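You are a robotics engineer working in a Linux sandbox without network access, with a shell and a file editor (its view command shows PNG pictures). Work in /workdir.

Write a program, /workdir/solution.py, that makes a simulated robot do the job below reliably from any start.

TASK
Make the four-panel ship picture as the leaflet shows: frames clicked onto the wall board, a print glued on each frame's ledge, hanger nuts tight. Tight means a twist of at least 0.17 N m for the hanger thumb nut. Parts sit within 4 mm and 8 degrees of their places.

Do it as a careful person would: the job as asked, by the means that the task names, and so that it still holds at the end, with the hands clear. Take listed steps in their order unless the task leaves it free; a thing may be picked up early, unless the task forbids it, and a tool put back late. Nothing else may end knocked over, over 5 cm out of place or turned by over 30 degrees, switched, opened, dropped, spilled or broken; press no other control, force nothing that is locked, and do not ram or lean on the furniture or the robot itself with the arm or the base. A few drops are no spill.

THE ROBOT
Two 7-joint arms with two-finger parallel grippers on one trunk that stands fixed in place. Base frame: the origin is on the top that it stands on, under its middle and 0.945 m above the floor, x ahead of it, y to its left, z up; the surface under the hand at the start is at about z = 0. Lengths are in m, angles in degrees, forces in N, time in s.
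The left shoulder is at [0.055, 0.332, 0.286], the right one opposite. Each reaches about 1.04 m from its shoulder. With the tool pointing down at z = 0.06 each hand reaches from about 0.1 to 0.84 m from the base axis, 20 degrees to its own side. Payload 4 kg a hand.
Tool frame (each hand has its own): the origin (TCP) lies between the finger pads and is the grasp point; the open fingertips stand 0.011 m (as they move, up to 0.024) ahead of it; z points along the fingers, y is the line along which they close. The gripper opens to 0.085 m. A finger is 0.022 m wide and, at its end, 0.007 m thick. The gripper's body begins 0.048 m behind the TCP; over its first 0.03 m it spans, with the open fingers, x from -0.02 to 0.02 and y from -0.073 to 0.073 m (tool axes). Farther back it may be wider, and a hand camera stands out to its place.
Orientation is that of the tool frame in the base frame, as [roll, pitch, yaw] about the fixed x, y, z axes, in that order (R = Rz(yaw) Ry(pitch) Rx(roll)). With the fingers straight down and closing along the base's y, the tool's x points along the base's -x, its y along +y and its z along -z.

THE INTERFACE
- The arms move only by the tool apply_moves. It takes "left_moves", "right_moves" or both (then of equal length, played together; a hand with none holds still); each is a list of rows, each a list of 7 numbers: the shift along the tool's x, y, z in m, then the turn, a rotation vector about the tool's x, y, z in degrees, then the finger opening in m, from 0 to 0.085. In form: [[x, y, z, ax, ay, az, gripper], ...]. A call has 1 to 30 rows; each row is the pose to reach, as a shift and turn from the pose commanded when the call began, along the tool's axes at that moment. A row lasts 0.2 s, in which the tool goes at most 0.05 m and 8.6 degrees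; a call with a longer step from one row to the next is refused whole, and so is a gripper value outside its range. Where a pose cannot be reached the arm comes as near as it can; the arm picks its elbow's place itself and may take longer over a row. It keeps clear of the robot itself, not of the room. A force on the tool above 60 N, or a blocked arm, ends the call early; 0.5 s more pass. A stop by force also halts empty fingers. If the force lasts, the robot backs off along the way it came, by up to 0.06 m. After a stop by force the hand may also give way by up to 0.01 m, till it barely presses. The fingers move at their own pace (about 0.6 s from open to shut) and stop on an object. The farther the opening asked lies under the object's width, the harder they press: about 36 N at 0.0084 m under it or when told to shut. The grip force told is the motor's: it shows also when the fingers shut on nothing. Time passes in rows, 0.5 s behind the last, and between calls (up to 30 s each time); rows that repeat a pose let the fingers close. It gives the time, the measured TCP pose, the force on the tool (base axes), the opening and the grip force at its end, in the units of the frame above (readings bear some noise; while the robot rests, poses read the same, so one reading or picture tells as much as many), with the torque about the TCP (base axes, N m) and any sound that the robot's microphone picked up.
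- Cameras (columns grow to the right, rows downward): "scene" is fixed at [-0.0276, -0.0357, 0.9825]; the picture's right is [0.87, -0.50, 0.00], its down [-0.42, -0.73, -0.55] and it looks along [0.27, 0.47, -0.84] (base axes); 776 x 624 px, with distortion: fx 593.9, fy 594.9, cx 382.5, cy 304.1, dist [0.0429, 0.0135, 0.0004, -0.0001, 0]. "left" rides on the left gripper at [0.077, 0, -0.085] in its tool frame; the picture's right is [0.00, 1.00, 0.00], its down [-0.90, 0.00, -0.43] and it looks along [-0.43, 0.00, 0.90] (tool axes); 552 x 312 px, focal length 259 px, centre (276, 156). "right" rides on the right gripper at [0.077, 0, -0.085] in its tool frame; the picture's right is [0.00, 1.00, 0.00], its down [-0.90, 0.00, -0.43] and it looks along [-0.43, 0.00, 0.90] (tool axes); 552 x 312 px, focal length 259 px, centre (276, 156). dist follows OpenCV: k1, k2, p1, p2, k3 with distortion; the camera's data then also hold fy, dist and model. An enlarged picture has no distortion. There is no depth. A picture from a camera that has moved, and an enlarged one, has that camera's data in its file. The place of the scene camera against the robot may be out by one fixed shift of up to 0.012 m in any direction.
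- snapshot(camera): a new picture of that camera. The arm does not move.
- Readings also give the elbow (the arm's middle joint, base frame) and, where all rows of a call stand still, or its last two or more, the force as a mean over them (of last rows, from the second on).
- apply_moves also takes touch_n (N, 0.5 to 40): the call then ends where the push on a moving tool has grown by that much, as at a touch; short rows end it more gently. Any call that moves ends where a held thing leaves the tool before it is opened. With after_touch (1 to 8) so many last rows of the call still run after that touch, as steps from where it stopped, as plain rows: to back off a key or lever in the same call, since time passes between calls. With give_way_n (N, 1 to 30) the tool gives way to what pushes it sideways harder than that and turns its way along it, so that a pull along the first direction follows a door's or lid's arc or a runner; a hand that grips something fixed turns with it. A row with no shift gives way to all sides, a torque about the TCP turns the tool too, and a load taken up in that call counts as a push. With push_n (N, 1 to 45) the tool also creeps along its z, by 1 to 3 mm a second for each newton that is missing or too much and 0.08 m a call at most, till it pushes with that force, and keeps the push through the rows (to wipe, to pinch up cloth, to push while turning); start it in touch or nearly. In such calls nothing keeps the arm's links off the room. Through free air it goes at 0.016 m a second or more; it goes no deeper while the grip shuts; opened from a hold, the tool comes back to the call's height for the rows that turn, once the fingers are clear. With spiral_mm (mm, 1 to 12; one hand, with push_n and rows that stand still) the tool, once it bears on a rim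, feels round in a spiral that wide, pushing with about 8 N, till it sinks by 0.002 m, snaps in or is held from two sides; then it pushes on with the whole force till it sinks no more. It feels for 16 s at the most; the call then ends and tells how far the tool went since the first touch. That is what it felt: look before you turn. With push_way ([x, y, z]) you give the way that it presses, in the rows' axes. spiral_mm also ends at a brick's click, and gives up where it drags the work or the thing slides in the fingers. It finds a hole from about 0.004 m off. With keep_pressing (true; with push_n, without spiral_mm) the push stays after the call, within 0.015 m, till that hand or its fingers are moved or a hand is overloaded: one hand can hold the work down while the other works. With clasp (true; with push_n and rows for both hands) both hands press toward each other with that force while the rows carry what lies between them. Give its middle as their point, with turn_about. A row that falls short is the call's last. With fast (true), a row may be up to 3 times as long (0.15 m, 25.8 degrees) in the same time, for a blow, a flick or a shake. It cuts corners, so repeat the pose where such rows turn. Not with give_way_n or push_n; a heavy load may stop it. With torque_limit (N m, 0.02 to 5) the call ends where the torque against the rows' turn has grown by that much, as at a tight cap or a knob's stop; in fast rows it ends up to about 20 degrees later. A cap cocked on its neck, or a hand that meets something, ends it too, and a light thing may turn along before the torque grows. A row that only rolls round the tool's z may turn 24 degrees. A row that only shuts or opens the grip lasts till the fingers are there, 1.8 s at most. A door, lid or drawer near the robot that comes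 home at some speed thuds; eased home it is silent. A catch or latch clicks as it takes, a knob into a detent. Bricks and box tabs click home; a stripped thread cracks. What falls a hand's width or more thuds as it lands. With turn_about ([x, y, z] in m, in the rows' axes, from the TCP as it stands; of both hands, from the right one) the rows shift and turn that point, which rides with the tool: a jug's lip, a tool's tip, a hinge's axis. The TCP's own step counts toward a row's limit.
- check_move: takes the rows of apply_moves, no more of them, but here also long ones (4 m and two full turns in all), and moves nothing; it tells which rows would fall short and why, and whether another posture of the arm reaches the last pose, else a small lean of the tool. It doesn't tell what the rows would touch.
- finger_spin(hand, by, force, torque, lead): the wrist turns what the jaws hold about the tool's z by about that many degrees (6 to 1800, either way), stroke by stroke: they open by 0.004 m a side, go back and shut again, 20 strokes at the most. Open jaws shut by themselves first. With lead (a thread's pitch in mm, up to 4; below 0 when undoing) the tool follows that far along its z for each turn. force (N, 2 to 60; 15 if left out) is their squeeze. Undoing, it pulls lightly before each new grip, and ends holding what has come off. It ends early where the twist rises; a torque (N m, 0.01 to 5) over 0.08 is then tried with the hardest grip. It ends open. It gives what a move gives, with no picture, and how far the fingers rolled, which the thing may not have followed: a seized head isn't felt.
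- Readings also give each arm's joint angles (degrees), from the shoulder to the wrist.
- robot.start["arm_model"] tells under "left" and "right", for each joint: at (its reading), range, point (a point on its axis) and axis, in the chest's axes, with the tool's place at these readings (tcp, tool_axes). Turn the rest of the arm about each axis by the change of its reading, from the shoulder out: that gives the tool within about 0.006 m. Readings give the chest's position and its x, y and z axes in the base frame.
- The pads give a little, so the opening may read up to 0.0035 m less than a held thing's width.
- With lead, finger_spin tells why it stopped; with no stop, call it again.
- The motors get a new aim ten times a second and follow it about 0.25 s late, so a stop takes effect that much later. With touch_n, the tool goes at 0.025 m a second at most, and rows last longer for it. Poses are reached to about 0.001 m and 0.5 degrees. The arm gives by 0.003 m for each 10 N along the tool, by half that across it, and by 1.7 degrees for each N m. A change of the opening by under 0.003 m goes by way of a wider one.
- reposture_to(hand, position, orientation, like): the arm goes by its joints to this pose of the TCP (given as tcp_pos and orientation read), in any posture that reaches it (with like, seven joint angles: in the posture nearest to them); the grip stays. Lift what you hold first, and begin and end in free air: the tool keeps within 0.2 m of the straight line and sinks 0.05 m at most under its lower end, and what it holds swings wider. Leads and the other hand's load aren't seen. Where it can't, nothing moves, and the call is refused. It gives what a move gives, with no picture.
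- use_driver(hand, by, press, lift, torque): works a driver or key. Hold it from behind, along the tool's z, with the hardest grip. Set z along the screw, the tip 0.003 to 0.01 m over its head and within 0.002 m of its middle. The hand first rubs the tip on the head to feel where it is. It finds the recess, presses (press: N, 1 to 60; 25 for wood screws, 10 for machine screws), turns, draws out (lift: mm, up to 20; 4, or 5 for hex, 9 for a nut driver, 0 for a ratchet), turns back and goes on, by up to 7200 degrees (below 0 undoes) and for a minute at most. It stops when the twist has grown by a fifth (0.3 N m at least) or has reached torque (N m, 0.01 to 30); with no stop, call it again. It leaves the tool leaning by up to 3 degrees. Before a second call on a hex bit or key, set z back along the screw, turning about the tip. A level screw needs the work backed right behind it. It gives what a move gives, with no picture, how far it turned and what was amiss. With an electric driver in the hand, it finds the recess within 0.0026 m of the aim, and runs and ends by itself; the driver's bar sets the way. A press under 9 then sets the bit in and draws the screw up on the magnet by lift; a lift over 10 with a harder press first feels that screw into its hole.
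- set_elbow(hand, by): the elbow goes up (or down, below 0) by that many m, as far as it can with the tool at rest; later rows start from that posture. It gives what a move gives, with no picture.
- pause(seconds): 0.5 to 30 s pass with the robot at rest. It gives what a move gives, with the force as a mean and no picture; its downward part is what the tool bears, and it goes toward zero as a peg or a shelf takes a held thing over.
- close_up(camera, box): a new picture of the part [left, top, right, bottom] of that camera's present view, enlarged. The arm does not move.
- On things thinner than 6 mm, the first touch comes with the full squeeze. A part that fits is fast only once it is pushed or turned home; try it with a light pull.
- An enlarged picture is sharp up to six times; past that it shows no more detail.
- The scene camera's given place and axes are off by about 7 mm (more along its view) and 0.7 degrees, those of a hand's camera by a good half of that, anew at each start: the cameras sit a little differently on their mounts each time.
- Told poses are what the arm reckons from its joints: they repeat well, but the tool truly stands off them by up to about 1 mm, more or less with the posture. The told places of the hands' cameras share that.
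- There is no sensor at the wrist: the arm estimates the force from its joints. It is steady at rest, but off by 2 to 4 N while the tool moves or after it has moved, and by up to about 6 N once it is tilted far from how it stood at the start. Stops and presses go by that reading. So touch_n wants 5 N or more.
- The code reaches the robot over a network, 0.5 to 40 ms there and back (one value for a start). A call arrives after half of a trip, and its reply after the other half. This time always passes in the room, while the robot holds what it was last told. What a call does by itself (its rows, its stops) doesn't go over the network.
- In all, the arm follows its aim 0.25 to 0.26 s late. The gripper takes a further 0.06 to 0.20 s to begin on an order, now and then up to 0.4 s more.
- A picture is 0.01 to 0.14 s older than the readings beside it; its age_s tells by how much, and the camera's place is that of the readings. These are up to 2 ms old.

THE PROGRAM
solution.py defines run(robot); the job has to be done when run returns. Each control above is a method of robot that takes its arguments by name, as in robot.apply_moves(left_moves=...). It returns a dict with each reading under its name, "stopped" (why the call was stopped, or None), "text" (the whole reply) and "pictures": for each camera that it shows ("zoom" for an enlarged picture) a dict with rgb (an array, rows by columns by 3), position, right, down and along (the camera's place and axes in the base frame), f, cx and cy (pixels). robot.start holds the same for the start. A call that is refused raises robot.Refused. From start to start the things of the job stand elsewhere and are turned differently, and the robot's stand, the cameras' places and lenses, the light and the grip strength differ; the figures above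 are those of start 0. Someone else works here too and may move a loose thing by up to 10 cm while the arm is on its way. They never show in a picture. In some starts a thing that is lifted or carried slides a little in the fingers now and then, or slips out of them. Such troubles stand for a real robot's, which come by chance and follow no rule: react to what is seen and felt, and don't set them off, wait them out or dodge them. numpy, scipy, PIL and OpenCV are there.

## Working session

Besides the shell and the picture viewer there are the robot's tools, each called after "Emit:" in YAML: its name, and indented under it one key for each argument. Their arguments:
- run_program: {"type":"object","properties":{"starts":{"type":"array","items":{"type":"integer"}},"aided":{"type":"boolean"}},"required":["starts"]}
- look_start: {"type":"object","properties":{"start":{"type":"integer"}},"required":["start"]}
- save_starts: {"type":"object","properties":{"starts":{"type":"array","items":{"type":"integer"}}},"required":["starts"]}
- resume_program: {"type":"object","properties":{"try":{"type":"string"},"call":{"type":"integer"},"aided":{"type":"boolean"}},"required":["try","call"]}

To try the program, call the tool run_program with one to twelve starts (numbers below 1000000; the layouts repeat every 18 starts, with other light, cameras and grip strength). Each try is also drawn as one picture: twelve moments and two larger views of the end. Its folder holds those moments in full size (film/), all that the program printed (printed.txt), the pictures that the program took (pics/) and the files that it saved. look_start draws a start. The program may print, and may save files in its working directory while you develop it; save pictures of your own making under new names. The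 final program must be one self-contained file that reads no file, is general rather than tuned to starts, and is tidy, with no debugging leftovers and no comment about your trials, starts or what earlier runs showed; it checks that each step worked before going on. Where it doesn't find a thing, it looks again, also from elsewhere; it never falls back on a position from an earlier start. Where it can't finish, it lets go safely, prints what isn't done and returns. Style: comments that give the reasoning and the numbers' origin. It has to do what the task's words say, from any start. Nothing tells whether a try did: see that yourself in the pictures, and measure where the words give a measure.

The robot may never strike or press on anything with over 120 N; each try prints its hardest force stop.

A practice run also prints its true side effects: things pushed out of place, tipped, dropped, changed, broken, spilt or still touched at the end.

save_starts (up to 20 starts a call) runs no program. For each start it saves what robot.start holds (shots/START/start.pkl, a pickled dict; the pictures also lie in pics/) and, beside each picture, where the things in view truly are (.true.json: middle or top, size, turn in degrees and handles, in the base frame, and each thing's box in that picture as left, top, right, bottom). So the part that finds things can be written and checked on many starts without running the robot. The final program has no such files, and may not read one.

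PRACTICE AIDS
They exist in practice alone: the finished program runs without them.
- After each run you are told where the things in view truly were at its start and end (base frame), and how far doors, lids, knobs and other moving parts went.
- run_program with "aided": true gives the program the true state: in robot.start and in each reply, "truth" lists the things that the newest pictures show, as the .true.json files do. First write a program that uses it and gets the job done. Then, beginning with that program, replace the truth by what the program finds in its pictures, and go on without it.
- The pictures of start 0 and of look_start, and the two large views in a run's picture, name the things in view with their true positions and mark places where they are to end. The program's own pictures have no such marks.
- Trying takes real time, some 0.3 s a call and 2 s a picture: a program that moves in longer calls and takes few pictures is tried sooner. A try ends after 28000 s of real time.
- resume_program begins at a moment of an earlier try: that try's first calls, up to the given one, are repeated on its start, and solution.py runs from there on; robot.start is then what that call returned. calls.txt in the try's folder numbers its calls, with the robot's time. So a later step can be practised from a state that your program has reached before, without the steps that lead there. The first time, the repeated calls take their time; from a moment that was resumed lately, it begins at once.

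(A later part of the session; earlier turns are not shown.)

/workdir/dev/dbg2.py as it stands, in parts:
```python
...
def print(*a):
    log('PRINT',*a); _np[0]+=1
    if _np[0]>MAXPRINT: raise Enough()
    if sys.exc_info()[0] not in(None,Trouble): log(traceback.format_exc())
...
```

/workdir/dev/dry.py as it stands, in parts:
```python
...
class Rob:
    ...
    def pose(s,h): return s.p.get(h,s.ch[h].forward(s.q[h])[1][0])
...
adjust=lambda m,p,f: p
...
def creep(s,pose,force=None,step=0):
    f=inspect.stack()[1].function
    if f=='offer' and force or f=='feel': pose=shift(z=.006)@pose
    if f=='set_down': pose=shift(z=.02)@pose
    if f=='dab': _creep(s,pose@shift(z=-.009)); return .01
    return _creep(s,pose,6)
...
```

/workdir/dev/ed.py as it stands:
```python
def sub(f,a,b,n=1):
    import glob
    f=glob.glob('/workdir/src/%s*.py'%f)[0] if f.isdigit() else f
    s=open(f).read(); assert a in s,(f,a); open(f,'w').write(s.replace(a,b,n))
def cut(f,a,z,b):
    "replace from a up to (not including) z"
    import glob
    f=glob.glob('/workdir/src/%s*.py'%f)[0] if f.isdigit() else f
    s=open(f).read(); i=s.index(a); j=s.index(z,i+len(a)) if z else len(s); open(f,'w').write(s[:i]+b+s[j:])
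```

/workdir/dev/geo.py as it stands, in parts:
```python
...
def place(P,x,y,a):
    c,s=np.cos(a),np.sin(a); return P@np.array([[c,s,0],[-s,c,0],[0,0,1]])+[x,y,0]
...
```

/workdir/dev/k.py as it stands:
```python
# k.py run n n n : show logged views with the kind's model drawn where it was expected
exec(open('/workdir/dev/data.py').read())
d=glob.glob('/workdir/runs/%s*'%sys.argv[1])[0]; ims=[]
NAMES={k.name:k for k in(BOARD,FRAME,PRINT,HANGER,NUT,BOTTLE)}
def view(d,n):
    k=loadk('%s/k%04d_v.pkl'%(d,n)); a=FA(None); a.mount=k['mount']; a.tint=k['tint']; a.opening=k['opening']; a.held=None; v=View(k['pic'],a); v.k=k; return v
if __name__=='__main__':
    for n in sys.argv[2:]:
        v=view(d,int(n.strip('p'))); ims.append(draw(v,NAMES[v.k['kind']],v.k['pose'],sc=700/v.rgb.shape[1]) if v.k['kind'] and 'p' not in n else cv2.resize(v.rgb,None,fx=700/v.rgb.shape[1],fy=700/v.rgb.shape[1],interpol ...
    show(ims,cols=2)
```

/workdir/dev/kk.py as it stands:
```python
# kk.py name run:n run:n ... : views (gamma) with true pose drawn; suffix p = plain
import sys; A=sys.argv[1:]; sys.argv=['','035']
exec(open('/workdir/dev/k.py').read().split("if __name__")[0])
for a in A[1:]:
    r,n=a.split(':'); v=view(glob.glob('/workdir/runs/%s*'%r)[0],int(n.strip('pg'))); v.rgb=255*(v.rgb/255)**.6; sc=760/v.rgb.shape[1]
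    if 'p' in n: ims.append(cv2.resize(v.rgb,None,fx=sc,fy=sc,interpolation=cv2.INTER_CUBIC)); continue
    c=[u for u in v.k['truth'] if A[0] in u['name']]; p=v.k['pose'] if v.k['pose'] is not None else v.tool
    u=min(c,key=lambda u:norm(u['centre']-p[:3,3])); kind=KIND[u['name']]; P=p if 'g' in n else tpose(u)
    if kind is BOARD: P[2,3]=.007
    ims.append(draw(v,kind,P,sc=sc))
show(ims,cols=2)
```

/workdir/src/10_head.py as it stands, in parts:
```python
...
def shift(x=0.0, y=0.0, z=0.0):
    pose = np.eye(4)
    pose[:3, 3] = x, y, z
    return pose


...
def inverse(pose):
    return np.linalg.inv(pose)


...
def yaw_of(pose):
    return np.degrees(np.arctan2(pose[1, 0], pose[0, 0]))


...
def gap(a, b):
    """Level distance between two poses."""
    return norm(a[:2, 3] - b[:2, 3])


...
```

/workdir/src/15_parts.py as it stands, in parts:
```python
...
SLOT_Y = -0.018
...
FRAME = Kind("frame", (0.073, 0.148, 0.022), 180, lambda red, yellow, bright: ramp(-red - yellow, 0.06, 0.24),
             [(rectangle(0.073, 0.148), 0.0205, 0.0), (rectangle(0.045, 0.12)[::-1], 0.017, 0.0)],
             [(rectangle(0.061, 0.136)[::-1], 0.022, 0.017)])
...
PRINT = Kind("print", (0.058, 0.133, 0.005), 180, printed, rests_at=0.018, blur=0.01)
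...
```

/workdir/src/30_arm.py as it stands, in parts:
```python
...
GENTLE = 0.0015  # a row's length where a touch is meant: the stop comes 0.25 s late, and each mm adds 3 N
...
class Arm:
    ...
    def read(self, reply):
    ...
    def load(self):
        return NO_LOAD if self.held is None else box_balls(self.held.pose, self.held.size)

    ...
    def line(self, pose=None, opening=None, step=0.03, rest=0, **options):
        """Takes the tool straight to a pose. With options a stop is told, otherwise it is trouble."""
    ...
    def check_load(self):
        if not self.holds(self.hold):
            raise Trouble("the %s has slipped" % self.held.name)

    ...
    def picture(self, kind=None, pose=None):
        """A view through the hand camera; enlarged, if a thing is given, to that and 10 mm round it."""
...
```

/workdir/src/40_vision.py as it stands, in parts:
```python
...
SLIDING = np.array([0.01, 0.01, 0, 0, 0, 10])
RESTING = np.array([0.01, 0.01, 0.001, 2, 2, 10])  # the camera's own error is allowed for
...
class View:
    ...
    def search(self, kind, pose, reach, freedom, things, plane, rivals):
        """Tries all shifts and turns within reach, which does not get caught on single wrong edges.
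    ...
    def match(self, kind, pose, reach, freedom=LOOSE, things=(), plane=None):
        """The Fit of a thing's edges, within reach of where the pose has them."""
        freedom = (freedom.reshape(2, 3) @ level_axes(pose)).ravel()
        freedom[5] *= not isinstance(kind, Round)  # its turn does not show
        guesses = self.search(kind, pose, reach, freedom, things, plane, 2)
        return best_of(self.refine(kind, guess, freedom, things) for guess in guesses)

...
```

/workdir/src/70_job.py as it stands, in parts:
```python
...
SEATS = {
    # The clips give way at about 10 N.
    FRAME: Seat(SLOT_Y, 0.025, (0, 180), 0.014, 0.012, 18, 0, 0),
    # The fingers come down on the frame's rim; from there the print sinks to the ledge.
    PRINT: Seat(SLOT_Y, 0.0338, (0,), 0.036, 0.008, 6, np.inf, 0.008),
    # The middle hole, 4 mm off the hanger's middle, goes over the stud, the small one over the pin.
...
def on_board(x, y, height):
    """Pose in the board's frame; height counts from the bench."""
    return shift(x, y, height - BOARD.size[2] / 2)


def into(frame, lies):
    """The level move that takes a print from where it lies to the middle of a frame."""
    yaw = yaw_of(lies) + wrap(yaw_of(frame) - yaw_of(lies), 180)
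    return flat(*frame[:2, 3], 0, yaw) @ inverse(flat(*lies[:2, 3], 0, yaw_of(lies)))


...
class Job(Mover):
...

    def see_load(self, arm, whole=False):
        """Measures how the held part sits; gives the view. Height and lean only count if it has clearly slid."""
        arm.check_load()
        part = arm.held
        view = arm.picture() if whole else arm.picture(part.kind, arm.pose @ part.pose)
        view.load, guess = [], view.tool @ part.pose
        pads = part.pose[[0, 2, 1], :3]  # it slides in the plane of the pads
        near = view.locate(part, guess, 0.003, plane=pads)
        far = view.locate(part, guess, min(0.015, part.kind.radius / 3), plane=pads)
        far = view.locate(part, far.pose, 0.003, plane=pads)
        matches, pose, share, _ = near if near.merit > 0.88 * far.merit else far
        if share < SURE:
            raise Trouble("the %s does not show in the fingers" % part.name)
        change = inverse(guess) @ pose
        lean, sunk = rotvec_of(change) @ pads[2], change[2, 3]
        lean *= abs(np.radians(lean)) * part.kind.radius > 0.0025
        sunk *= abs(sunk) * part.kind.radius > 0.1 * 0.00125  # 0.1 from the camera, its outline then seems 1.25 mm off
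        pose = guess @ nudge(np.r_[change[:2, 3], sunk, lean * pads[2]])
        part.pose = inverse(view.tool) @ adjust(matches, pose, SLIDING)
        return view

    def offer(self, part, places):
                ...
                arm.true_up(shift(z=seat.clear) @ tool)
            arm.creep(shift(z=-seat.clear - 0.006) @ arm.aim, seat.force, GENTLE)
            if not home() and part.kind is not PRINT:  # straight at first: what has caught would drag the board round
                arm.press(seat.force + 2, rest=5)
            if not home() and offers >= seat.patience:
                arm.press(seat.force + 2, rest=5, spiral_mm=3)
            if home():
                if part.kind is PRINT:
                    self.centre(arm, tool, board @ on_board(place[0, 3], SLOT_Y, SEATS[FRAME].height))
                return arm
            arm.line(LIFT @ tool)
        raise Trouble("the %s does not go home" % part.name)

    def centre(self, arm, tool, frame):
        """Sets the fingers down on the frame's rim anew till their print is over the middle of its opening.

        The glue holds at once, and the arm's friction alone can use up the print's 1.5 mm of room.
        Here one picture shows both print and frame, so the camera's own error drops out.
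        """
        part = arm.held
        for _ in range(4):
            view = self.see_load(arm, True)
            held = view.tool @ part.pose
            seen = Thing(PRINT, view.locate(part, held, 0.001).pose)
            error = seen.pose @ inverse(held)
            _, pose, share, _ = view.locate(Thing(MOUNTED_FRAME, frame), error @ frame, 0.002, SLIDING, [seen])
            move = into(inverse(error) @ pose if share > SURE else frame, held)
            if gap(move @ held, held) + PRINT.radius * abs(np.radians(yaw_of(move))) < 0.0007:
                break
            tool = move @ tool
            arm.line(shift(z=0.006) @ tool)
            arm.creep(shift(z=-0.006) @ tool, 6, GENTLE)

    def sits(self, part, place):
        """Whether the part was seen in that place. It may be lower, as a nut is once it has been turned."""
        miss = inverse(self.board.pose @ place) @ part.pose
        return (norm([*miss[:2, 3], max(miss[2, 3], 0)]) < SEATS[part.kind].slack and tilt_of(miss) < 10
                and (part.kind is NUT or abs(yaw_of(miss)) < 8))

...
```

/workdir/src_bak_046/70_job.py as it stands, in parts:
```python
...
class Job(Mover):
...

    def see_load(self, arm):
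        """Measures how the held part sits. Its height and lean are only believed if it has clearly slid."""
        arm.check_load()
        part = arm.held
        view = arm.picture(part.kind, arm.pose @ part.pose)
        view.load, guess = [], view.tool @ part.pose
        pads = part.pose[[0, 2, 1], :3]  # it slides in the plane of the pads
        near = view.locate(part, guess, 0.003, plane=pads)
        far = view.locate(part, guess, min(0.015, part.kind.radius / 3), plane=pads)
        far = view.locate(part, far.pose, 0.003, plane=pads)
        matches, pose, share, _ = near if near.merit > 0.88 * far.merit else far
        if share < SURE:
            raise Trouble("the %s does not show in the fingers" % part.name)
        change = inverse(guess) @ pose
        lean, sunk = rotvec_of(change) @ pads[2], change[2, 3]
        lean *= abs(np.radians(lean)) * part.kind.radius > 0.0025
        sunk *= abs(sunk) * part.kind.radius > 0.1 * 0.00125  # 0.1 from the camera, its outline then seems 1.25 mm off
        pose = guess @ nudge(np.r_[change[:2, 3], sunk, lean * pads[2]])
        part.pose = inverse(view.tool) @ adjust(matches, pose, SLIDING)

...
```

```bash
cd /workdir; cat > dev/h48.py <<'E'
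import re,glob,numpy as np,pickle
np.set_printoptions(precision=2,suppress=True,linewidth=200)
R=[c for c in pickle.load(open('/tmp/R2.pkl','rb')) if c['d'].split('/')[-1][:3]<'047']; out=[]
P=lambda l: np.array(eval(re.search(r' p=(\[.*?\])',l).group(1)))
for c in R:
    L=open(c['d']+'/log.txt').read().split('\n'); i=next(i for i,l in enumerate(L) if l.startswith('  #%d '%c['m']))
    j=next((j for j in range(i,i+14) if '~true_up' in L[j]),None)
    if j is None or 'apply' not in L[j+2] or ', 63.0]' not in L[j+2]: continue
    h=next(l for l in L[i::-1] if ' p=' in l); td=P(L[j+1]); mv=td-P(h)
    n=next((int(re.match(r'  #(\d+)',l).group(1)) for l in L[j:j+12] if re.match(r'  #(\d+) (close_up|snapshot)',l)),None)
    if n is None: continue
    k=pickle.load(open('%s/k%04d_v.pkl'%(c['d'],n),'rb')); t=[u for u in k['truth'] if u['name']==c['tp']['name']]
    if not t: continue
    t=t[0]; U=c['U']; before=np.array(c['tp']['centre'])*1e3+mv; after=np.array(t['centre'])*1e3; fr=np.array(c['tf']['centre'])*1e3
    spot=(np.linalg.inv(c['tool2'])@c['P2'])[0,3]*1e3
    out.append([round(c['tilt']/12)*12,round(spot/25)*25,before[2],*(U@(before-fr))[:2],*(U@(after-fr))[:2],*(U@(after-before))[:2],after[2],t['tilt'],int(c['d'].split('/')[-1][:3]),int(c['d'].split('start')[-1]),c['m']])
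o=np.array(out); print(len(o)); g=o[np.abs(o[:,3])<3]
for t in(-12,0,12):
  for sp in(-25,0,25):
    s=g[(g[:,0]==t)&(g[:,1]==sp)]
    if len(s): print(t,sp,len(s),'before',s[:,3:5].mean(0),s[:,3:5].std(0),'after',s[:,5:7].mean(0),s[:,5:7].std(0),'shift',s[:,7:9].mean(0),s[:,7:9].std(0))
print(o[(o[:,9]>35)|(np.abs(o[:,3:5]).max(1)>1.7)])
E
python3 dev/h48.py
```

```text
175
-12 -25 4 before [0.87 0.17] [0.65 0.97] after [0.75 0.5 ] [0.83 0.87] shift [-0.12  0.33] [0.42 1.  ]
-12 0 78 before [0.12 0.02] [0.73 0.67] after [0.19 0.05] [0.77 0.73] shift [0.07 0.02] [0.49 0.55]
-12 25 2 before [-0.14 -0.46] [1.25 0.02] after [-0.48 -1.01] [0.49 0.01] shift [-0.34 -0.55] [0.75 0.04]
0 -25 9 before [ 0.36 -0.33] [0.62 0.76] after [ 0.34 -0.11] [0.47 0.31] shift [-0.02  0.22] [0.49 0.65]
0 0 45 before [0.4  0.04] [0.6 1. ] after [0.49 0.04] [0.58 0.92] shift [0.09 0.  ] [0.41 0.44]
0 25 2 before [-0.31  0.55] [0.3  0.25] after [-0.51  0.49] [0.51 0.49] shift [-0.2  -0.05] [0.2  0.25]
12 -25 1 before [ 0.5 -0.6] [0. 0.] after [ 0.01 -1.  ] [0. 0.] shift [-0.5 -0.4] [0. 0.]
12 0 7 before [ 0.44 -0.48] [0.7  0.71] after [ 0.43 -0.28] [0.73 0.7 ] shift [-0.01  0.2 ] [0.48 0.17]
12 25 3 before [0.74 0.07] [0.27 0.44] after [0. 0.] [0. 0.] shift [-0.74 -0.07] [0.27 0.44]
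[[-12.     0.    38.2   -0.61  -0.69   0.     0.     0.61   0.69  36.     1.    38.   150.   336.  ]
 [  0.   -25.    45.8   -4.8    0.63  -4.99   1.03  -0.2    0.4   36.     2.    38.   150.   407.  ]
 [-12.     0.    46.4    2.2   -0.03   3.    -0.04   0.8   -0.01  36.     2.    38.   153.   315.  ]
 [  0.     0.    45.6    0.12  -1.5    0.01  -1.    -0.11   0.5   36.     5.    38.   158.   365.  ]
 [-12.     0.    45.7    0.02  -2.2    0.02  -2.    -0.     0.2   36.     5.    38.   159.   353.  ]
 [-12.   -25.    46.8    2.    -0.6    2.     1.    -0.     1.6   36.     2.    38.   161.   317.  ]
 [  0.     0.    46.6    0.79  -3.3    0.99  -3.     0.2    0.3   36.     5.    39.     0.   310.  ]
 [  0.     0.    45.6    3.3   -0.13   3.    -0.03  -0.3    0.1   36.     2.    39.     0.   369.  ]
 [  0.     0.    45.8    0.     0.4    0.     0.    -0.    -0.4   39.     0.    39.     0.   436.  ]
 [-12.     0.    45.1   -1.48   2.41  -1.98   3.02  -0.5    0.6   39.     0.    39.     0.   490.  ]
 [  0.   -25.    45.1   -5.18  -1.47  -4.99  -1.07   0.19   0.4   36.     2.    39.   158.   311.  ]
 [-12.   -25.    46.7   -4.9    0.7   -5.     0.    -0.1   -0.7   36.     2.    39.   161.   346.  ]
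 [-12.   -25.    45.9   -4.82  -0.79  -4.02  -0.91   0.8   -0.12  36.     2.    39.   163.   288.  ]
 [  0.     0.    46.2    4.39   0.86   4.     0.06  -0.39  -0.81  36.     2.    39.   169.   408.  ]
 [  0.     0.    46.     3.9    0.4    4.    -0.     0.1   -0.4   36.     2.    40.     0.   292.  ]
 [-12.     0.    45.6   -5.29   0.6   -5.     0.09   0.29  -0.51  36.     2.    40.     0.   344.  ]
 [  0.     0.    45.7    5.91   0.95   6.    -0.05   0.09  -1.    36.     2.    40.     0.   398.  ]
 [-12.     0.    42.    -9.81  -0.77 -10.     0.13  -0.19   0.9   36.     2.    40.     0.   450.  ]
 [-12.     0.    45.1   -6.6   -0.32  -7.    -1.02  -0.4   -0.7   36.     2.    40.   182.   291.  ]
 [  0.     0.    45.7    6.6   -0.36   7.     0.04   0.4    0.4   36.     2.    40.    54.   295.  ]
 [-12.     0.    47.    -4.3    0.02  -5.     1.02  -0.7    1.    38.     3.    40.    54.   344.  ]
 [  0.     0.    46.2    6.9    0.16   7.    -0.04   0.1   -0.2   36.     2.    40.    54.   395.  ]
 [-12.     0.    46.7   -4.2   -0.59  -4.     0.01   0.2    0.6   36.     2.    40.    54.   440.  ]
 [-12.   -25.    47.2    5.4   -0.28   5.    -0.07  -0.4    0.21  36.     2.    40.    55.   403.  ]
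 [-12.     0.    46.3   -4.     0.06  -4.     0.06   0.     0.    36.     2.    40.    55.   449.  ]
 [-12.     0.    46.4    6.81   0.53   6.01   0.94  -0.8    0.41  36.     2.    40.    55.   498.  ]
 [-12.     0.    45.6   -3.21  -0.55  -3.02  -0.95   0.19  -0.4   36.     2.    40.    55.   548.  ]
 [  0.     0.    46.2    4.7    0.29   5.     0.99   0.3    0.7   36.     2.    41.     0.   289.  ]
 [-12.   -25.    45.8    5.    -0.89   5.    -0.99   0.    -0.1   36.     2.    41.   185.   290.  ]
 [  0.     0.    43.     1.88   1.14   1.98   1.04   0.1   -0.1   34.     0.    41.   187.   393.  ]
 [  0.     0.    46.1    4.9   -2.5    5.    -3.     0.1   -0.5   39.     0.    41.    54.   294.  ]
 [-12.     0.    46.1    6.4    0.45   7.    -0.05   0.6   -0.5   36.     2.    41.    54.   385.  ]
 [  0.     0.    45.6    0.82   4.     1.02   3.99   0.2   -0.    36.     5.    41.    54.   453.  ]
 [-12.     0.    46.4   -3.4   -0.39  -3.     1.01   0.41   1.4   36.     2.    41.    54.   521.  ]
 [-12.   -25.    47.     0.5   -0.01   0.02   1.    -0.48   1.01  36.     4.    41.    55.   323.  ]
 [-12.   -25.    45.8    0.49   1.8    0.99   1.01   0.51  -0.8   34.     0.    42.   209.   281.  ]
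 [  0.     0.    45.8   -0.17   0.32   0.     0.     0.17  -0.32  36.     3.    42.   210.   260.  ]]
```

```bash
cd /workdir; awk '/  #245 /,/  #285 /' runs/042_start210/log.txt | cut -c1-200 | grep -v "reach_for\|repost"; OMP_NUM_THREADS=1 python3 dev/kk.py frame 042_start210:246g 042_start210:260p 042_start210:266p
```

```text
  #245 close_up right
    ~board_by_mark frame n=272 share=0.87/0.63 d=[-0.0, 0.1, 1.0] r=[-0.1, -0.4, -0.0] | vs truth [-0.6, -2.2, 1.0] yaw 0.0 tilt 0/0
    ~pick rock print at [0.452, -0.42, 0.02] right cost 14 tilt 0 final True
  #246 r t=550 apply_ 1r[0.0, 0.0, 0.0, 0.0, -0.0, 0.0, 70.0]  p=[181.2, 41.6, 103.6] f=[1.1, 1.0, -0.3] w=70.4 gf=0.0 tz=0.15 q=[73, 28, 1, 114, -1, 39, -65] 
  #250 r t=558 apply_ 1r[0.1, 0.3, -0.0, 0.0, -0.0, 0.0, 70.0]  p=[452.8, -418.7, 110.1] f=[0.7, 2.6, 0.6] w=70.4 gf=0.1 tz=0.11 q=[-14, 28, -1, 111, 0, 41, 14] 
  #251 close_up right
  #252 r t=559 apply_ 2r[-0.1, -0.2, 50.0, 0.0, 0.0, 0.0, 70.0]  p=[452.8, -418.4, 59.9] f=[0.9, 2.7, 1.1] w=70.4 gf=0.0 tz=0.15 q=[-14, 34, -1, 114, 0, 33, 14] 
  #253 close_up right
  #254 r t=561 apply_ 8r[-0.1, -0.2, 30.0, -0.0, -0.0, -0.1, 70.0] {'touch_n': 6} p=[452.4, -418.6, 30.1] f=[1.7, 1.3, 0.1] w=70.4 gf=0.0 tz=0.09 q=[-14, 38, -1, 115, 0, 28, 14] 
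  #255 r t=562 apply_ 1r[-0.0, 0.0, 0.0, 0.0, 0.0, 0.0, 54.0]  p=[452.4, -418.7, 30.2] f=[1.2, 1.5, 0.5] w=58.0 gf=10.4 tz=0.09 q=[-14, 38, -1, 115, 0, 28, 14] 
  #256 r t=564 apply_ 3r[-0.0, 0.0, -60.0, 0.0, 0.0, 0.0, 54.0]  p=[452.3, -418.2, 91.1] f=[-0.1, 4.1, -1.6] w=58.0 gf=10.4 tz=0.03 q=[-14, 30, -1, 112, 0, 38, 14] 
  #260 close_up right
    ~see_load print n=82 share=0.98/0.82 d=[0.1, 0.1, 0.2] r=[-0.6, -0.1, -0.1] | vs truth [-0.5, -2.2, 1.1] yaw -0.2 tilt 2/1
    ~see_load print n=82 share=0.98/0.82 d=[0.1, 0.1, 0.2] r=[-0.6, -0.1, -0.1] | vs truth [-0.5, -2.2, 1.1] yaw -0.2 tilt 2/1
    ~see_load print n=82 share=0.98/0.82 d=[0.1, 0.1, 0.2] r=[-0.6, -0.1, -0.1] | vs truth [-0.5, -2.2, 1.1] yaw -0.2 tilt 2/1
  #261 r t=575 apply_ 11r[0.4, -0.3, 40.1, 0.3, -0.1, -0.2, 54.0] {'touch_n': 6} p=[181.7, 41.9, 63.5] f=[0.2, 2.7, 0.6] w=58.0 gf=10.2 tz=0.11 q=[70, 32, -1, 116, 1, 31, -68] 
    ~true_up ([-0.2, -0.4, -0.1], [0.0, 0.0, 0.3]) -> ([-0.2, -0.4, -0.1], [0.0, 0.0, 0.3])
  #262 r t=578 apply_ 10r[0.0, 0.1, 14.0, -0.0, -0.0, 0.0, 54.0] {'touch_n': 6} p=[181.6, 42.8, 55.7] f=[1.1, 0.8, -0.3] w=58.0 gf=10.6 tz=0.16 q=[71, 34, -1, 116, 1, 30, -68] ["stopped in row 9 (righ
  #263 r t=579 apply_ 1r[0.0, 0.0, 0.0, 0.0, 0.0, 0.0, 63.0]  p=[181.6, 42.8, 55.6] f=[1.7, 1.5, -0.1] w=63.2 gf=0.1 tz=0.14 q=[71, 34, -1, 116, 1, 30, -68] 
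  #264 r t=580 apply_ 3r[-0.0, 0.0, -80.0, 0.0, 0.0, 0.0, 63.0]  p=[181.9, 41.5, 136.4] f=[0.6, 1.0, -0.4] w=63.2 gf=0.1 tz=0.02 q=[70, 24, -2, 112, 1, 44, -67] 
  #266 close_up right
    ~inspect rock print from [181, 41, 34] True | vs truth [-1.4, -1.6, 2.5] yaw -0.1 tilt 0/3
STEP 6 press the rock print call 266 t 0
  #268 r t=592 apply_ 2r[10.3, 0.2, 46.9, -0.0, -0.0, 0.0, 36.0]  p=[145.2, 39.3, 73.2] f=[0.3, 0.6, -0.5] w=36.0 gf=0.0 tz=0.14 q=[70, 35, -2, 108, -8, 46, -30] 
  #269 r t=595 apply_ 12r[3.7, 0.0, 17.6, 0.0, 0.0, -0.0, 36.0] {'touch_n': 6} p=[145.2, 39.7, 64.8] f=[2.3, 0.8, -0.8] w=36.0 gf=0.1 tz=0.1 q=[70, 36, -2, 109, -8, 45, -30] ["stopped in row 9 (right 
    ~feel high 3.5
  #270 r t=596 apply_ 3r[-12.3, 0.1, -58.7, 0.0, 0.0, 0.0, 36.0]  p=[145.3, 39.2, 125.0] f=[0.7, 0.6, -2.1] w=36.0 gf=0.2 tz=0.07 q=[70, 30, -2, 106, -8, 55, -32] 
  #272 r t=598 apply_ 2r[0.3, 0.2, 48.0, 0.0, -0.0, 0.0, 36.0]  p=[219.7, 45.6, 71.0] f=[1.1, 1.0, -0.9] w=36.0 gf=0.1 tz=0.01 q=[66, 33, -1, 112, 1, 35, -32] 
  #273 r t=601 apply_ 12r[0.0, 0.0, 18.0, -0.0, 0.0, -0.0, 36.0] {'touch_n': 6} p=[219.6, 45.6, 62.0] f=[-0.6, 0.6, 1.6] w=36.0 gf=0.2 tz=0.1 q=[66, 34, -1, 113, 1, 33, -32] ["stopped in row 10 (right
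    ~feel high 2.5
  #274 r t=602 apply_ 3r[0.0, 0.0, -60.0, -0.0, 0.0, 0.0, 36.0]  p=[219.4, 45.0, 122.3] f=[1.2, 0.8, -2.2] w=36.0 gf=0.0 tz=0.06 q=[66, 27, -1, 110, 1, 43, -32] 
  #276 close_up right
    ~<genexpr> board n=731 share=0.89/0.55 d=[1.0, 0.2, 0.0] r=[0.0, 0.0, 0.0] | vs truth [-0.7, -2.6, -8.0] yaw 0.1 tilt 0/0
    ~<genexpr> board n=687 share=0.87/0.55 d=[1.1, 0.6, 0.0] r=[0.0, 0.0, -0.1] | vs truth [-0.2, -2.7, -8.0] yaw -0.0 tilt 0/0
  #278 close_up right
    ~misfit print n=98 share=0.97/0.88 d=[0.2, -0.1, 0.2] r=[-1.1, 0.1, 0.1] | vs truth [-0.7, -1.8, 0.1] yaw -0.1 tilt 2/3
    ~misfit frame n=97 share=0.99/0.64 d=[-0.9, -0.4, 0.0] r=[0.0, 0.0, 0.0] | vs truth [-1.0, -2.4, 0.0] yaw 0.1 tilt 0/0
  #281 r t=617 apply_ 2r[10.3, 0.2, 46.9, 0.0, 0.0, 0.0, 36.0]  p=[128.3, 36.8, 73.6] f=[1.9, 1.3, 0.6] w=36.0 gf=0.1 tz=0.04 q=[72, 35, -2, 110, -8, 45, -32] 
  #282 r t=620 apply_ 13r[3.7, -0.0, 17.6, -0.0, -0.0, -0.0, 36.0] {'touch_n': 6} p=[128.3, 36.9, 65.3] f=[0.6, 1.9, -0.4] w=36.0 gf=0.6 tz=0.2 q=[72, 36, -2, 110, -8, 44, -32] ["stopped in row 10 (ri
    ~feel high 4.0
  #283 r t=621 apply_ 4r[0.0, 0.0, 0.0, 0.0, 0.0, -0.0, 36.0] {'push_n': 8, 'push_way': [0.20620418539662966, -0.0051234376547122235, 0.9784955719427203]} p=[128.2, 37.0, 65.0] f=[1.3, 0.1, 8.8] w=36.
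  #284 r t=622 apply_ 4r[2.7, 2.5, -0.5, -0.0, 0.0, -0.2, 36.0] {'push_n': 8, 'push_way': [0.20449605184179034, -0.008542121016229469, 0.9788301164909385]} p=[129.8, 35.5, 64.5] f=[-2.6, -1.2, 7.9] w=
  #285 r t=624 apply_ 6r[-4.5, -3.6, 1.0, -0.2, 0.4, 0.3, 36.0] {'push_n': 8, 'push_way': [0.2113247964553886, -0.0034118181746518386, 0.9774099395339866]} p=[128.0, 37.5, 64.6] f=[4.4, 0.3, 8.6] w=36Traceback (most recent call last):
  File "/workdir/dev/kk.py", line 5, in <module>
    r,n=a.split(':'); v=view(glob.glob('/workdir/runs/%s*'%r)[0],int(n.strip('pg'))); v.rgb=255*(v.rgb/255)**.6; sc=760/v.rgb.shape[1]
                        ~~~~^^^^^^^^^^^^^^^^^^^^^^^^^^^^^^^^^^^^^^^^^^^^^^^^^^^^^^^^
  File "<string>", line 6, in view
  File "<string>", line 3, in loadk
FileNotFoundError: [Errno 2] No such file or directory: '/workdir/runs/042_start210/k0246_v.pkl'
```

```bash
cd /workdir; grep -n -A3 "^def gap" src/10_head.py; cat > /tmp/e.py <<'E'
exec(open('/workdir/dev/ed.py').read())
sub('70','''    def see_load(self, arm, whole=False):
        """Measures how the held part sits; gives the view. Height and lean only count if it has clearly slid."""
        arm.check_load()
        part = arm.held
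        view = arm.picture() if whole else arm.picture(part.kind, arm.pose @ part.pose)
''','''    def see_load(self, arm):
        """Measures how the held part sits.

        A print's picture tells its whole pose. For other parts, height and lean only count if they have clearly slid.
        """
        arm.check_load()
        part = arm.held
        view = arm.picture(part.kind, arm.pose @ part.pose)
''')
sub('70','''        part.pose = inverse(view.tool) @ adjust(matches, pose, SLIDING)
        return view
''','''        part.pose = inverse(view.tool) @ adjust(matches, pose, RESTING if part.traceable else SLIDING)
''')
sub('70','''                    self.centre(arm, tool, board @ on_board(place[0, 3], SLOT_Y, SEATS[FRAME].height))
''','''                    self.centre(arm, tool)
''')
cut('70','    def centre(self, arm, tool, frame):','    def sits(self','''    def centre(self, arm, tool):
        """Sets the fingers down on the frame's rim anew till they stand within 0.6 mm of that pose.

        The glue holds at once, and the arm's friction alone can use up most of a print's 1.5 mm of room.
        """
        goal = tool @ arm.held.pose
        for _ in range(4):
            held = arm.pose @ arm.held.pose
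            move = into(goal, held)
            inside = held[2, 3] - PRINT.size[2] / 2 < SEATS[PRINT].floor - 0.002  # it has slid down in the fingers
            if inside or gap(move @ held, held) + PRINT.radius * abs(np.radians(yaw_of(move))) < 0.0006:
                break
            tool = (tool + move @ tool) / 2  # part of a miss is chance
            arm.line(shift(z=0.006) @ tool)
            arm.creep(shift(z=-0.006) @ tool, 6, GENTLE)
            arm.check_load()

''')
E
python3 /tmp/e.py; sed -n 195,232p src/70_job.py; sed -n 262,300p src/70_job.py; cat dev/dry.py | head -30
```

```text
94:def gap(a, b):
95-    """Level distance between two poses."""
96-    return norm(a[:2, 3] - b[:2, 3])
97-
            arm.creep(shift(z=seat.clear) @ tool)
            arm.check_load()
            if part.kind is not PRINT:
                arm.true_up(shift(z=seat.clear) @ tool)
            arm.creep(shift(z=-seat.clear - 0.006) @ arm.aim, seat.force, GENTLE)
            if not home() and part.kind is not PRINT:  # straight at first: what has caught would drag the board round
                arm.press(seat.force + 2, rest=5)
            if not home() and offers >= seat.patience:
                arm.press(seat.force + 2, rest=5, spiral_mm=3)
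            if home():
                if part.kind is PRINT:
                    self.centre(arm, tool)
                return arm
            arm.line(LIFT @ tool)
        raise Trouble("the %s does not go home" % part.name)

    def centre(self, arm, tool):
        """Sets the fingers down on the frame's rim anew till they stand within 0.6 mm of that pose.

        The glue holds at once, and the arm's friction alone can use up most of a print's 1.5 mm of room.
        """
        goal = tool @ arm.held.pose
        for _ in range(4):
            held = arm.pose @ arm.held.pose
            move = into(goal, held)
            inside = held[2, 3] - PRINT.size[2] / 2 < SEATS[PRINT].floor - 0.002  # it has slid down in the fingers
            if inside or gap(move @ held, held) + PRINT.radius * abs(np.radians(yaw_of(move))) < 0.0006:
                break
            tool = (tool + move @ tool) / 2  # part of a miss is chance
            arm.line(shift(z=0.006) @ tool)
            arm.creep(shift(z=-0.006) @ tool, 6, GENTLE)
            arm.check_load()

    def sits(self, part, place):
        """Whether the part was seen in that place. It may be lower, as a nut is once it has been turned."""
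        miss = inverse(self.board.pose @ place) @ part.pose
        return (norm([*miss[:2, 3], max(miss[2, 3], 0)]) < SEATS[part.kind].slack and tilt_of(miss) < 10
                and (part.kind is NUT or abs(yaw_of(miss)) < 8))
                arm.lift()
                self.put_aside(arm)
                part.pose = part.pose @ DOWN
                self.tip_over(part)
                raise Trouble("the nut was upside down")
            self.release(arm, arm.hold.width + 0.005)  # between two frames there is no room for more
            if kind is FRAME:  # its click has told that it sits
                self.count_in(part, places[0])
                arm.back_off()
                return
            arm.back_off()
            part.pose = self.board.pose @ places[0]
            if not (self.scout.inspect(part) and self.sits(part, places[0])):
                part.doubtful = True
                raise Trouble("the %s does not sit in its place" % part.name)
        self.count_in(part, places[0])

    def tip_over(self, part):
        """Stands a part that lies wrongly aslant on its end, so that it falls the right way.

        That rights a print that lay on its face, and a nut that was on edge. An upturned nut first gets on edge.
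        """
        kind, side, turns = (NUT, np.eye(4), range(0, 360, 30)) if part.kind is NUT else (PRINT, DOWN, (0, 180))
        lean, falls_to = (65, 0) if kind is PRINT else (25, 0) if tilt_of(part.pose) < 135 else (100, 90)
        spots, end = np.concatenate(self.spots(part, part.pose)[:6]), shift(0, *-part.size[1:] / 2)
        places, turns = (spots[:, None] @ turn("z", turns)).reshape(-1, 1, 4, 4), turn("z", turns)
        leaning, fallen = ((places @ end @ turn("x", angle) @ inverse(end) @ turns).reshape(-1, 4, 4)
                           for angle in (lean, falls_to))
        plan = self.plan(part, part.pose, leaning @ side, False)
        if np.isfinite(plan.cost):
            chosen = self.set_down(self.pick(part, plan), leaning @ side)
            part.kind, part.pose = kind, fallen[chosen]
        else:  # no grip serves for that where it is: it first goes to a free spot, as it lies
            raised = shift(z=kind.rise(part.pose) - part.size[2] / 2)
            places = places[:, 0] @ raised @ inverse(level(part.pose)) @ part.pose
            self.set_down(self.pick(part, self.plan(part, part.pose, places, False)), places)
        part.doubtful = True

    def draw_out(self, part):
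# kinematic dry run of the job, no vision:  dry.py layouts [seed]
exec(open('/workdir/dev/data.py').read())
import os,inspect,traceback,multiprocessing as mp
class Rob:
    class Refused(Exception): pass
    def __init__(s,n):
        s.start=Fake(n).start; s.ch={h:Chain(s.start,h) for h in('left','right')}
        s.q={h:np.array(s.start[h+'_joint angles'],float) for h in s.ch}; s.w={h:.085 for h in s.ch}; s.t=0; s.t0=time.process_time(); s.p={}; s.turned=0; s.tw=0; s.out=[]; s.carries=[]
    def pose(s,h): return s.p.get(h,s.ch[h].forward(s.q[h])[1][0])
    def reply(s,stopped=None):
        r=dict(text='heard: snap',stopped=stopped,time_s=s.t+time.process_time()-s.t0)
        for h in s.ch:
            p=s.pose(h); r.update({h+'_tcp_pos':p[:3,3],h+'_orientation':Rotation.from_matrix(p[:3,:3]).as_euler('xyz',degrees=True),h+'_joint angles':s.q[h],h+'_gripper_width':s.w[h],h+'_grip_force':20*(s.w[h]==.0325),h+'_ft_torque':[0,0,s.tw]})
        return r
    def reposture_to(s,hand,position,orientation,like): s.t+=1.5+np.abs(s.q[hand]-like).max()/25; s.q[hand]=np.array(like); s.p.pop(hand,0); return s.reply()
    def apply_moves(s,**k):
        h='left' if 'left_moves' in k else 'right'; rows=k[h+'_moves']; p0=s.pose(h); assert len(rows)<=30; prev=np.eye(4)
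        for r in rows:
            m=pose_of(r[:3],Rotation.from_rotvec(r[3:6],degrees=True).as_matrix()); d=inverse(prev)@m; prev=m
            assert norm(d[:3,3])<.05 and norm(rotvec_of(d))<8.6,('long row',d)
            q=s.ch[h].solve(p0@m,s.q[h][2],np.sign(s.q[h][5]))
            if not s.ch[h].slack(q)>-.5: s.out.append('  UNREACH %s %s %s'%(h,np.round(q),[f.function for f in inspect.stack()[2:6]]))
            if np.isfinite(q).all(): s.q[h]=q
        s.p[h]=p0@m; s.w[h]=rows[-1][6]; s.t+=.5+.2*len(rows); s.tw=s.tw+1 if s.w[h]==0 else 0; s.w[h]+=.001*(s.tw>8)
        if 'torque_limit' in k:
            s.turned+=norm(rows[-1][3:6])
            if s.turned>2160: s.turned=0; return s.reply('torque')
        return s.reply()
class V:
    def __init__(s,arm): s.tool=arm.pose
```

```bash
cd /workdir; cat src/[0-9]*.py > solution.py; awk 'length>120' solution.py | wc -l; python3 -m pyflakes solution.py 2>&1 | head; sed -n 30,60p dev/dry.py | cut -c1-220; time OMP_NUM_THREADS=1 timeout 400 python3 dev/dry.py "[0,7]" 2>&1 | tail -12 | cut -c1-250
```

```text
0
python3.13: No module named pyflakes
    def __init__(s,arm): s.tool=arm.pose
    def match(s,kind,pose,*a,**k): return None,pose,1
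    def locate(s,thing,pose,*a,**k): return Fit([],pose,1,1)
    def marks(s,p): return 1
    def dabs(s,p): return 6
    def motif(s,pose): return V.name,pose
Arm.picture=lambda s,*a: V(s)
Arm.holds=lambda s,g: True
adjust=lambda m,p,f: p
def _insp(s,t):
    s.look(t.pose[:3,3],max(.2,1.9*t.kind.radius)); t.doubtful=False; return True
Scout.inspect=_insp
_creep=Arm.creep
def creep(s,pose,force=None,step=0):
    f=inspect.stack()[1].function
    if f=='offer' and force or f=='feel': pose=shift(z=.006)@pose
    if f=='set_down': pose=shift(z=.02)@pose
    if f=='dab': _creep(s,pose@shift(z=-.009)); return .01
    return _creep(s,pose,6)
Arm.creep=creep
_route=Arm.route
def route(s,goal):
    t=time.process_time(); r=_route(s,goal)
    if s.held is not None and s.held.kind is not BOTTLE:
        q=np.vstack([np.linspace(a,b,20) for a,b in zip([s.joints]+r[:-1],r)]); T=s.chain.forward(q)[1]; L=T@s.held.pose
        if os.environ.get('CARRY')=='2' and T[:,2,3].max()>.22: s.robot.out.append('  rror '+str(np.round(np.array([s.joints]+r)))+str(np.round(T[[0,-1],:3,3],3))+str([np.round(t.pose[:2,3],3) for t in s.room.things if t
        s.robot.carries.append((s.held.kind.name[0],round(100*T[:,2,3].max()),round(max(tilt_of(l) for l in L)),len(r),round(np.abs(np.diff(q,axis=0)).max(1).sum()),round(time.process_time()-t,1)))
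    return r
Arm.route=route
EXTRA=json.load(open('/workdir/dev/extra.json'))
def layout(n):
  (made up nut at [0.38  0.726])
  pick frame at [0.44 1.01] by left cost 21 tilt 12 nonfinal
  set down frame [0.38  0.806]
  pick glue bottle at [0.34 0.25] by right cost 25 tilt 60 
  bottle [0.343 0.247] moved [0. 0.]
  pick rock print at [0.48 0.17] by left cost 30 tilt 12 
  pick hanger at [0.13 0.61] by left cost 9 tilt 12 nonfinal
  set down hanger [0.14  0.606]
  pick hanger at [0.14 0.61] by left cost 31 tilt 24 
  pick nut at [0.28 0.25] by right cost 30 tilt 12 
  turn right cost 24 tilt 0 stroke 150
  turn left cost 19 tilt 0 stroke 150
real	0m55.532s
user	1m40.144s
sys	0m5.650s
```

Emit:
run_program:
  starts: [228,229,230,231,232,233,234,235,236,237,238,239]

```text
start 228: the program ran to its end; ended at 1358 s after 696 calls; force stops 0; side effects: sp rib is still touched; picture: runs/048_start228/film.png
truly, at the start (base frame, m): wall board middle [0.213, -0.089, 0.015], turned -85.0 degrees; rock print middle [0.453, -0.419, 0.021], turned -90.0 degrees; bow print middle [0.289, -0.42, 0.021], turned -90.0 degrees; stern print middle [0.453, -0.509, 0.021], turned -90.0 degrees; wave print middle [0.289, -0.51, 0.021], turned -90.0 degrees; brass wall hanger middle [0.289, 0.282, 0.002], turned 90.0 degrees; small box frame middle [0.123, 0.172, 0.011], turned -99.0 degrees; small box frame middle [0.207, 0.36, 0.011], turned -80.0 degrees; small box frame middle [0.43, 0.215, 0.011], turned -83.0 degrees; small box frame middle [0.492, 0.357, 0.011], turned -1.0 degrees; hanger thumb nut middle [0.052, -0.252, 0.007], turned -155.0 degrees; hanger thumb nut middle [0.472, -0.599, 0.007], turned 156.0 degrees; fifth turn button middle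 [0.414, -0.737, 0.026], turned to 0.0 degrees (shut 0.0, open 110.0); print rest middle [0.371, -0.464, 0.009], turned -90.0 degrees; ship picture leaflet middle [0.533, -0.113, 0.133], turned -87.0 degrees; long walnut moulding middle [0.365, -0.739, 0.011], turned 0.0 degrees
truly, at the end (base frame, m): wall board middle [0.213, -0.089, 0.015], turned -85.0 degrees; rock print middle [0.183, 0.042, 0.035], turned -85.0 degrees; bow print middle [0.187, -0.047, 0.036], turned -84.0 degrees; stern print middle [0.198, -0.135, 0.034], turned -85.0 degrees; wave print middle [0.206, -0.223, 0.034], turned -85.0 degrees; brass wall hanger middle [0.289, 0.282, 0.002], turned 90.0 degrees; brass wall hanger middle [0.348, 0.04, 0.002], turned -43.0 degrees; small box frame middle [0.183, 0.042, 0.025], turned 95.0 degrees; small box frame middle [0.199, -0.135, 0.025], turned -85.0 degrees; small box frame middle [0.191, -0.047, 0.025], turned -85.0 degrees; small box frame middle [0.207, -0.224, 0.025], turned -85.0 degrees; hanger thumb nut middle [0.052, -0.252, 0.007], turned -155.0 degrees; hanger thumb nut middle [0.472, -0.599, 0.007], turned 156.0 degrees; hanger rest middle [0.251, 0.028, 0.082], turned 15.0 degrees; small glue bottle middle [0.369, -0.219, 0.063], turned -79.0 degrees; ship picture leaflet middle [0.533, -0.113, 0.133], turned -87.0 degrees
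truly, parts that move: fifth turn button turns from 0 (shut) to 110 (open) degrees: 0 at the start, 0 to 0 on the way, 0 at the end; third turn button turns from 0 (shut) to 110 (open) degrees: 0 at the start, 0 to 0 on the way, 0 at the end; fourth turn button turns from 0 (shut) to 110 (open) degrees: 0 at the start, 0 to 0 on the way, 0 at the end
The bow print has stuck with one end raised, 3.2 mm off its place.
put on hanger 1: the hanger does not go home
put on hanger 1: the hanger cannot be brought to its place in this grip
put on hanger 1: the hanger cannot be brought to its place in this grip
put on hanger 1: the hanger cannot be brought to its place in this grip
put on hanger 1: the hanger cannot be brought to its place in this grip
put on hanger 1: the hanger cannot be brought to its place in this grip
put on hanger 1: the hanger cannot be brought to its place in this grip
put on hanger 1: the hanger cannot be brought to its place in this grip
put on hanger 1: the hanger cannot be brought to its place in this grip
put on hanger 1: the hanger cannot be brought to its place in this grip
leave the glue in its place: the hanger cannot be brought to its place in this grip
leave the glue in its place: the hanger cannot be brought to its place in this grip
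leave the glue in its place: the hanger cannot be brought to its place in this grip
leave the glue in its place: the hanger cannot be brought to its place in this grip
leave the glue in its place: the hanger cannot be brought to its place in this grip
leave the glue in its place: the hanger cannot be brought to its place in this grip
leave the glue in its place: the hanger cannot be brought to its place in this grip
leave the glue in its place: the hanger cannot be brought to its place in this grip
leave the glue in its place: the hanger cannot be brought to its place in this grip
leave the glue in its place: the hanger cannot be brought to its place in this grip
clear the hands: the hanger cannot be brought to its place in this grip
clear the hands: the hanger cannot be brought to its place in this grip
clear the hands: the hanger cannot be brought to its place in this grip
clear the hands: the hanger cannot be brought to its place in this grip
clear the hands: the hanger cannot be brought to its place in this grip
clear the hands: the hanger cannot be brought to its place in this grip
clear the hands: the hanger cannot be brought to its place in this grip
clear the hands: the hanger cannot be brought to its place in this grip
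clear the hands: the hanger cannot be brought to its place in this grip
clear the hands: the hanger cannot be brought to its place in this grip
Not done: put on hanger 1; put on hanger 2; put on nut 1; tighten nut 1; put on nut 2; tighten nut 2; leave the glue in its place; clear the hands

start 229: the program ran to its end; ended at 1538 s after 779 calls; force stops 1, the hardest at 60 N; side effects: none; picture: runs/048_start229/film.png
truly, at the start (base frame, m): wall board middle [0.321, 0.496, 0.015], turned -90.0 degrees; rock print middle [0.477, 0.115, 0.021], turned -101.0 degrees; bow print middle [0.316, 0.147, 0.021], turned -101.0 degrees; stern print middle [0.459, 0.027, 0.021], turned -101.0 degrees; wave print middle [0.299, 0.059, 0.021], turned -101.0 degrees; brass wall hanger middle [0.14, 0.516, 0.002], turned -140.0 degrees; brass wall hanger middle [0.069, 0.68, 0.002], turned -79.0 degrees; small box frame middle [0.212, 0.834, 0.011], turned -107.0 degrees; small box frame middle [0.232, 0.991, 0.011], turned 135.0 degrees; small box frame middle [0.509, 0.818, 0.011], turned -54.0 degrees; small box frame middle [0.421, 1.004, 0.011], turned -97.0 degrees; hanger thumb nut middle [0.145, 0.456, 0.007], turned -80.0 degrees; hanger thumb nut middle [0.422, 0.243, 0.007], turned 77.0 degrees; ship picture leaflet middle [0.539, 0.5, 0.133], turned -90.0 degrees; print rest middle [0.388, 0.087, 0.009], turned -101.0 degrees; fourth turn button middle [0.336, -0.137, 0.026], turned to 0.0 degrees (shut 0.0, open 110.0)
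truly, at the end (base frame, m): wall board middle [0.321, 0.495, 0.015], turned -90.0 degrees; rock print middle [0.301, 0.629, 0.034], turned -90.0 degrees; bow print middle [0.303, 0.539, 0.034], turned -90.0 degrees; stern print middle [0.302, 0.45, 0.034], turned -90.0 degrees; wave print middle [0.302, 0.361, 0.034], turned -90.0 degrees; brass wall hanger middle [0.126, 0.49, 0.002], turned -112.0 degrees; brass wall hanger middle [0.069, 0.68, 0.002], turned -79.0 degrees; small box frame middle [0.302, 0.629, 0.025], turned -90.0 degrees; small box frame middle [0.303, 0.451, 0.025], turned -90.0 degrees; small box frame middle [0.302, 0.54, 0.025], turned 90.0 degrees; small box frame middle [0.303, 0.362, 0.025], turned -90.0 degrees; hanger thumb nut middle [0.145, 0.456, 0.007], turned -80.0 degrees; hanger thumb nut middle [0.422, 0.243, 0.007], turned 77.0 degrees; hanger rest middle [0.321, 0.737, 0.005], turned -1.0 degrees
truly, parts that move: fourth turn button turns from 0 (shut) to 110 (open) degrees: 0 at the start, 0 to 0 on the way, 0 at the end; second turn button turns from 0 (shut) to 110 (open) degrees: 0 at the start, 0 to 0 on the way, 0 at the end; first turn button turns from 0 (shut) to 110 (open) degrees: 0 at the start, 0 to 0 on the way, 0 at the end; sixth turn button turns from 0 (shut) to 110 (open) degrees: 0 at the start, 0 to 0 on the way, 0 at the end; fifth turn button turns from 0 (shut) to 110 (open) degrees: 0 at the start, 0 to 0 on the way, 0 at the end
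click on frame 1: the left arm was stopped: stopped (left hand): the held thing left the tool; the commanded pose is now the measured one
put on hanger 1: the hanger is not between the fingers
put on hanger 1: the hanger is not between the fingers
put on hanger 1: the hanger is not between the fingers
put on hanger 1: the hanger is not between the fingers
put on hanger 1: the hanger is not between the fingers
put on hanger 1: the left arm was stopped: stopped in row 1 (left hand): the force on the tool passed its limit at 60 N (the readings are from after the stop); the commanded pose is now the measured one
put on hanger 1: the hanger is not between the fingers
put on hanger 1: the hanger is not between the fingers
put on hanger 1: the hanger is not between the fingers
put on hanger 1: the hanger is not between the fingers
Not done: put on hanger 1; put on hanger 2; put on nut 1; tighten nut 1; put on nut 2; tighten nut 2

start 230: the program ran to its end; ended at 1914 s after 945 calls; force stops 0; side effects: none; picture: runs/048_start230/film.png
truly, at the start (base frame, m): wall board middle [0.324, 0.198, 0.015], turned -91.0 degrees; rock print middle [0.416, -0.173, 0.021], turned -86.0 degrees; bow print middle [0.252, -0.184, 0.021], turned -86.0 degrees; stern print middle [0.422, -0.262, 0.021], turned -86.0 degrees; wave print middle [0.258, -0.274, 0.021], turned -86.0 degrees; brass wall hanger middle [0.151, 0.414, 0.002], turned -6.0 degrees; brass wall hanger middle [0.318, 0.441, 0.012], turned -91.0 degrees; small box frame middle [0.28, 0.517, 0.011], turned -88.0 degrees; small box frame middle [0.224, 0.682, 0.011], turned -52.0 degrees; small box frame middle [0.472, 0.537, 0.011], turned -90.0 degrees; small box frame middle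 [0.414, 0.703, 0.011], turned -21.0 degrees; small glue bottle middle [0.418, -0.06, 0.063], turned -85.0 degrees; ship picture leaflet middle [0.541, 0.207, 0.133], turned -90.0 degrees; hanger rest middle [0.275, 0.442, 0.005], turned -1.0 degrees; print rest middle [0.337, -0.223, 0.009], turned -86.0 degrees
truly, at the end (base frame, m): wall board middle [0.323, 0.197, 0.015], turned -91.0 degrees; rock print middle [0.308, 0.331, 0.034], turned -91.0 degrees; bow print middle [0.306, 0.243, 0.034], turned -92.0 degrees; stern print middle [0.304, 0.152, 0.034], turned -91.0 degrees; wave print middle [0.303, 0.064, 0.034], turned -90.0 degrees; brass wall hanger middle [0.415, 0.076, 0.016], turned -91.0 degrees; brass wall hanger middle [0.419, 0.316, 0.016], turned -90.0 degrees; small box frame middle [0.308, 0.331, 0.025], turned -91.0 degrees; small box frame middle [0.304, 0.153, 0.025], turned -91.0 degrees; small box frame middle [0.306, 0.242, 0.025], turned -91.0 degrees; small box frame middle [0.303, 0.064, 0.025], turned -91.0 degrees; hanger thumb nut middle [0.411, 0.076, 0.025], turned 177.0 degrees; hanger thumb nut middle [0.415, 0.316, 0.025], turned 89.0 degrees; first turn button middle [0.335, -0.623, 0.026], turned to 0.0 degrees (shut 0.0, open 110.0); sixth turn button middle [0.375, -0.561, 0.026], turned to 0.0 degrees (shut 0.0, open 110.0); hanger rest middle [0.275, 0.442, 0.005], turned -1.0 degrees
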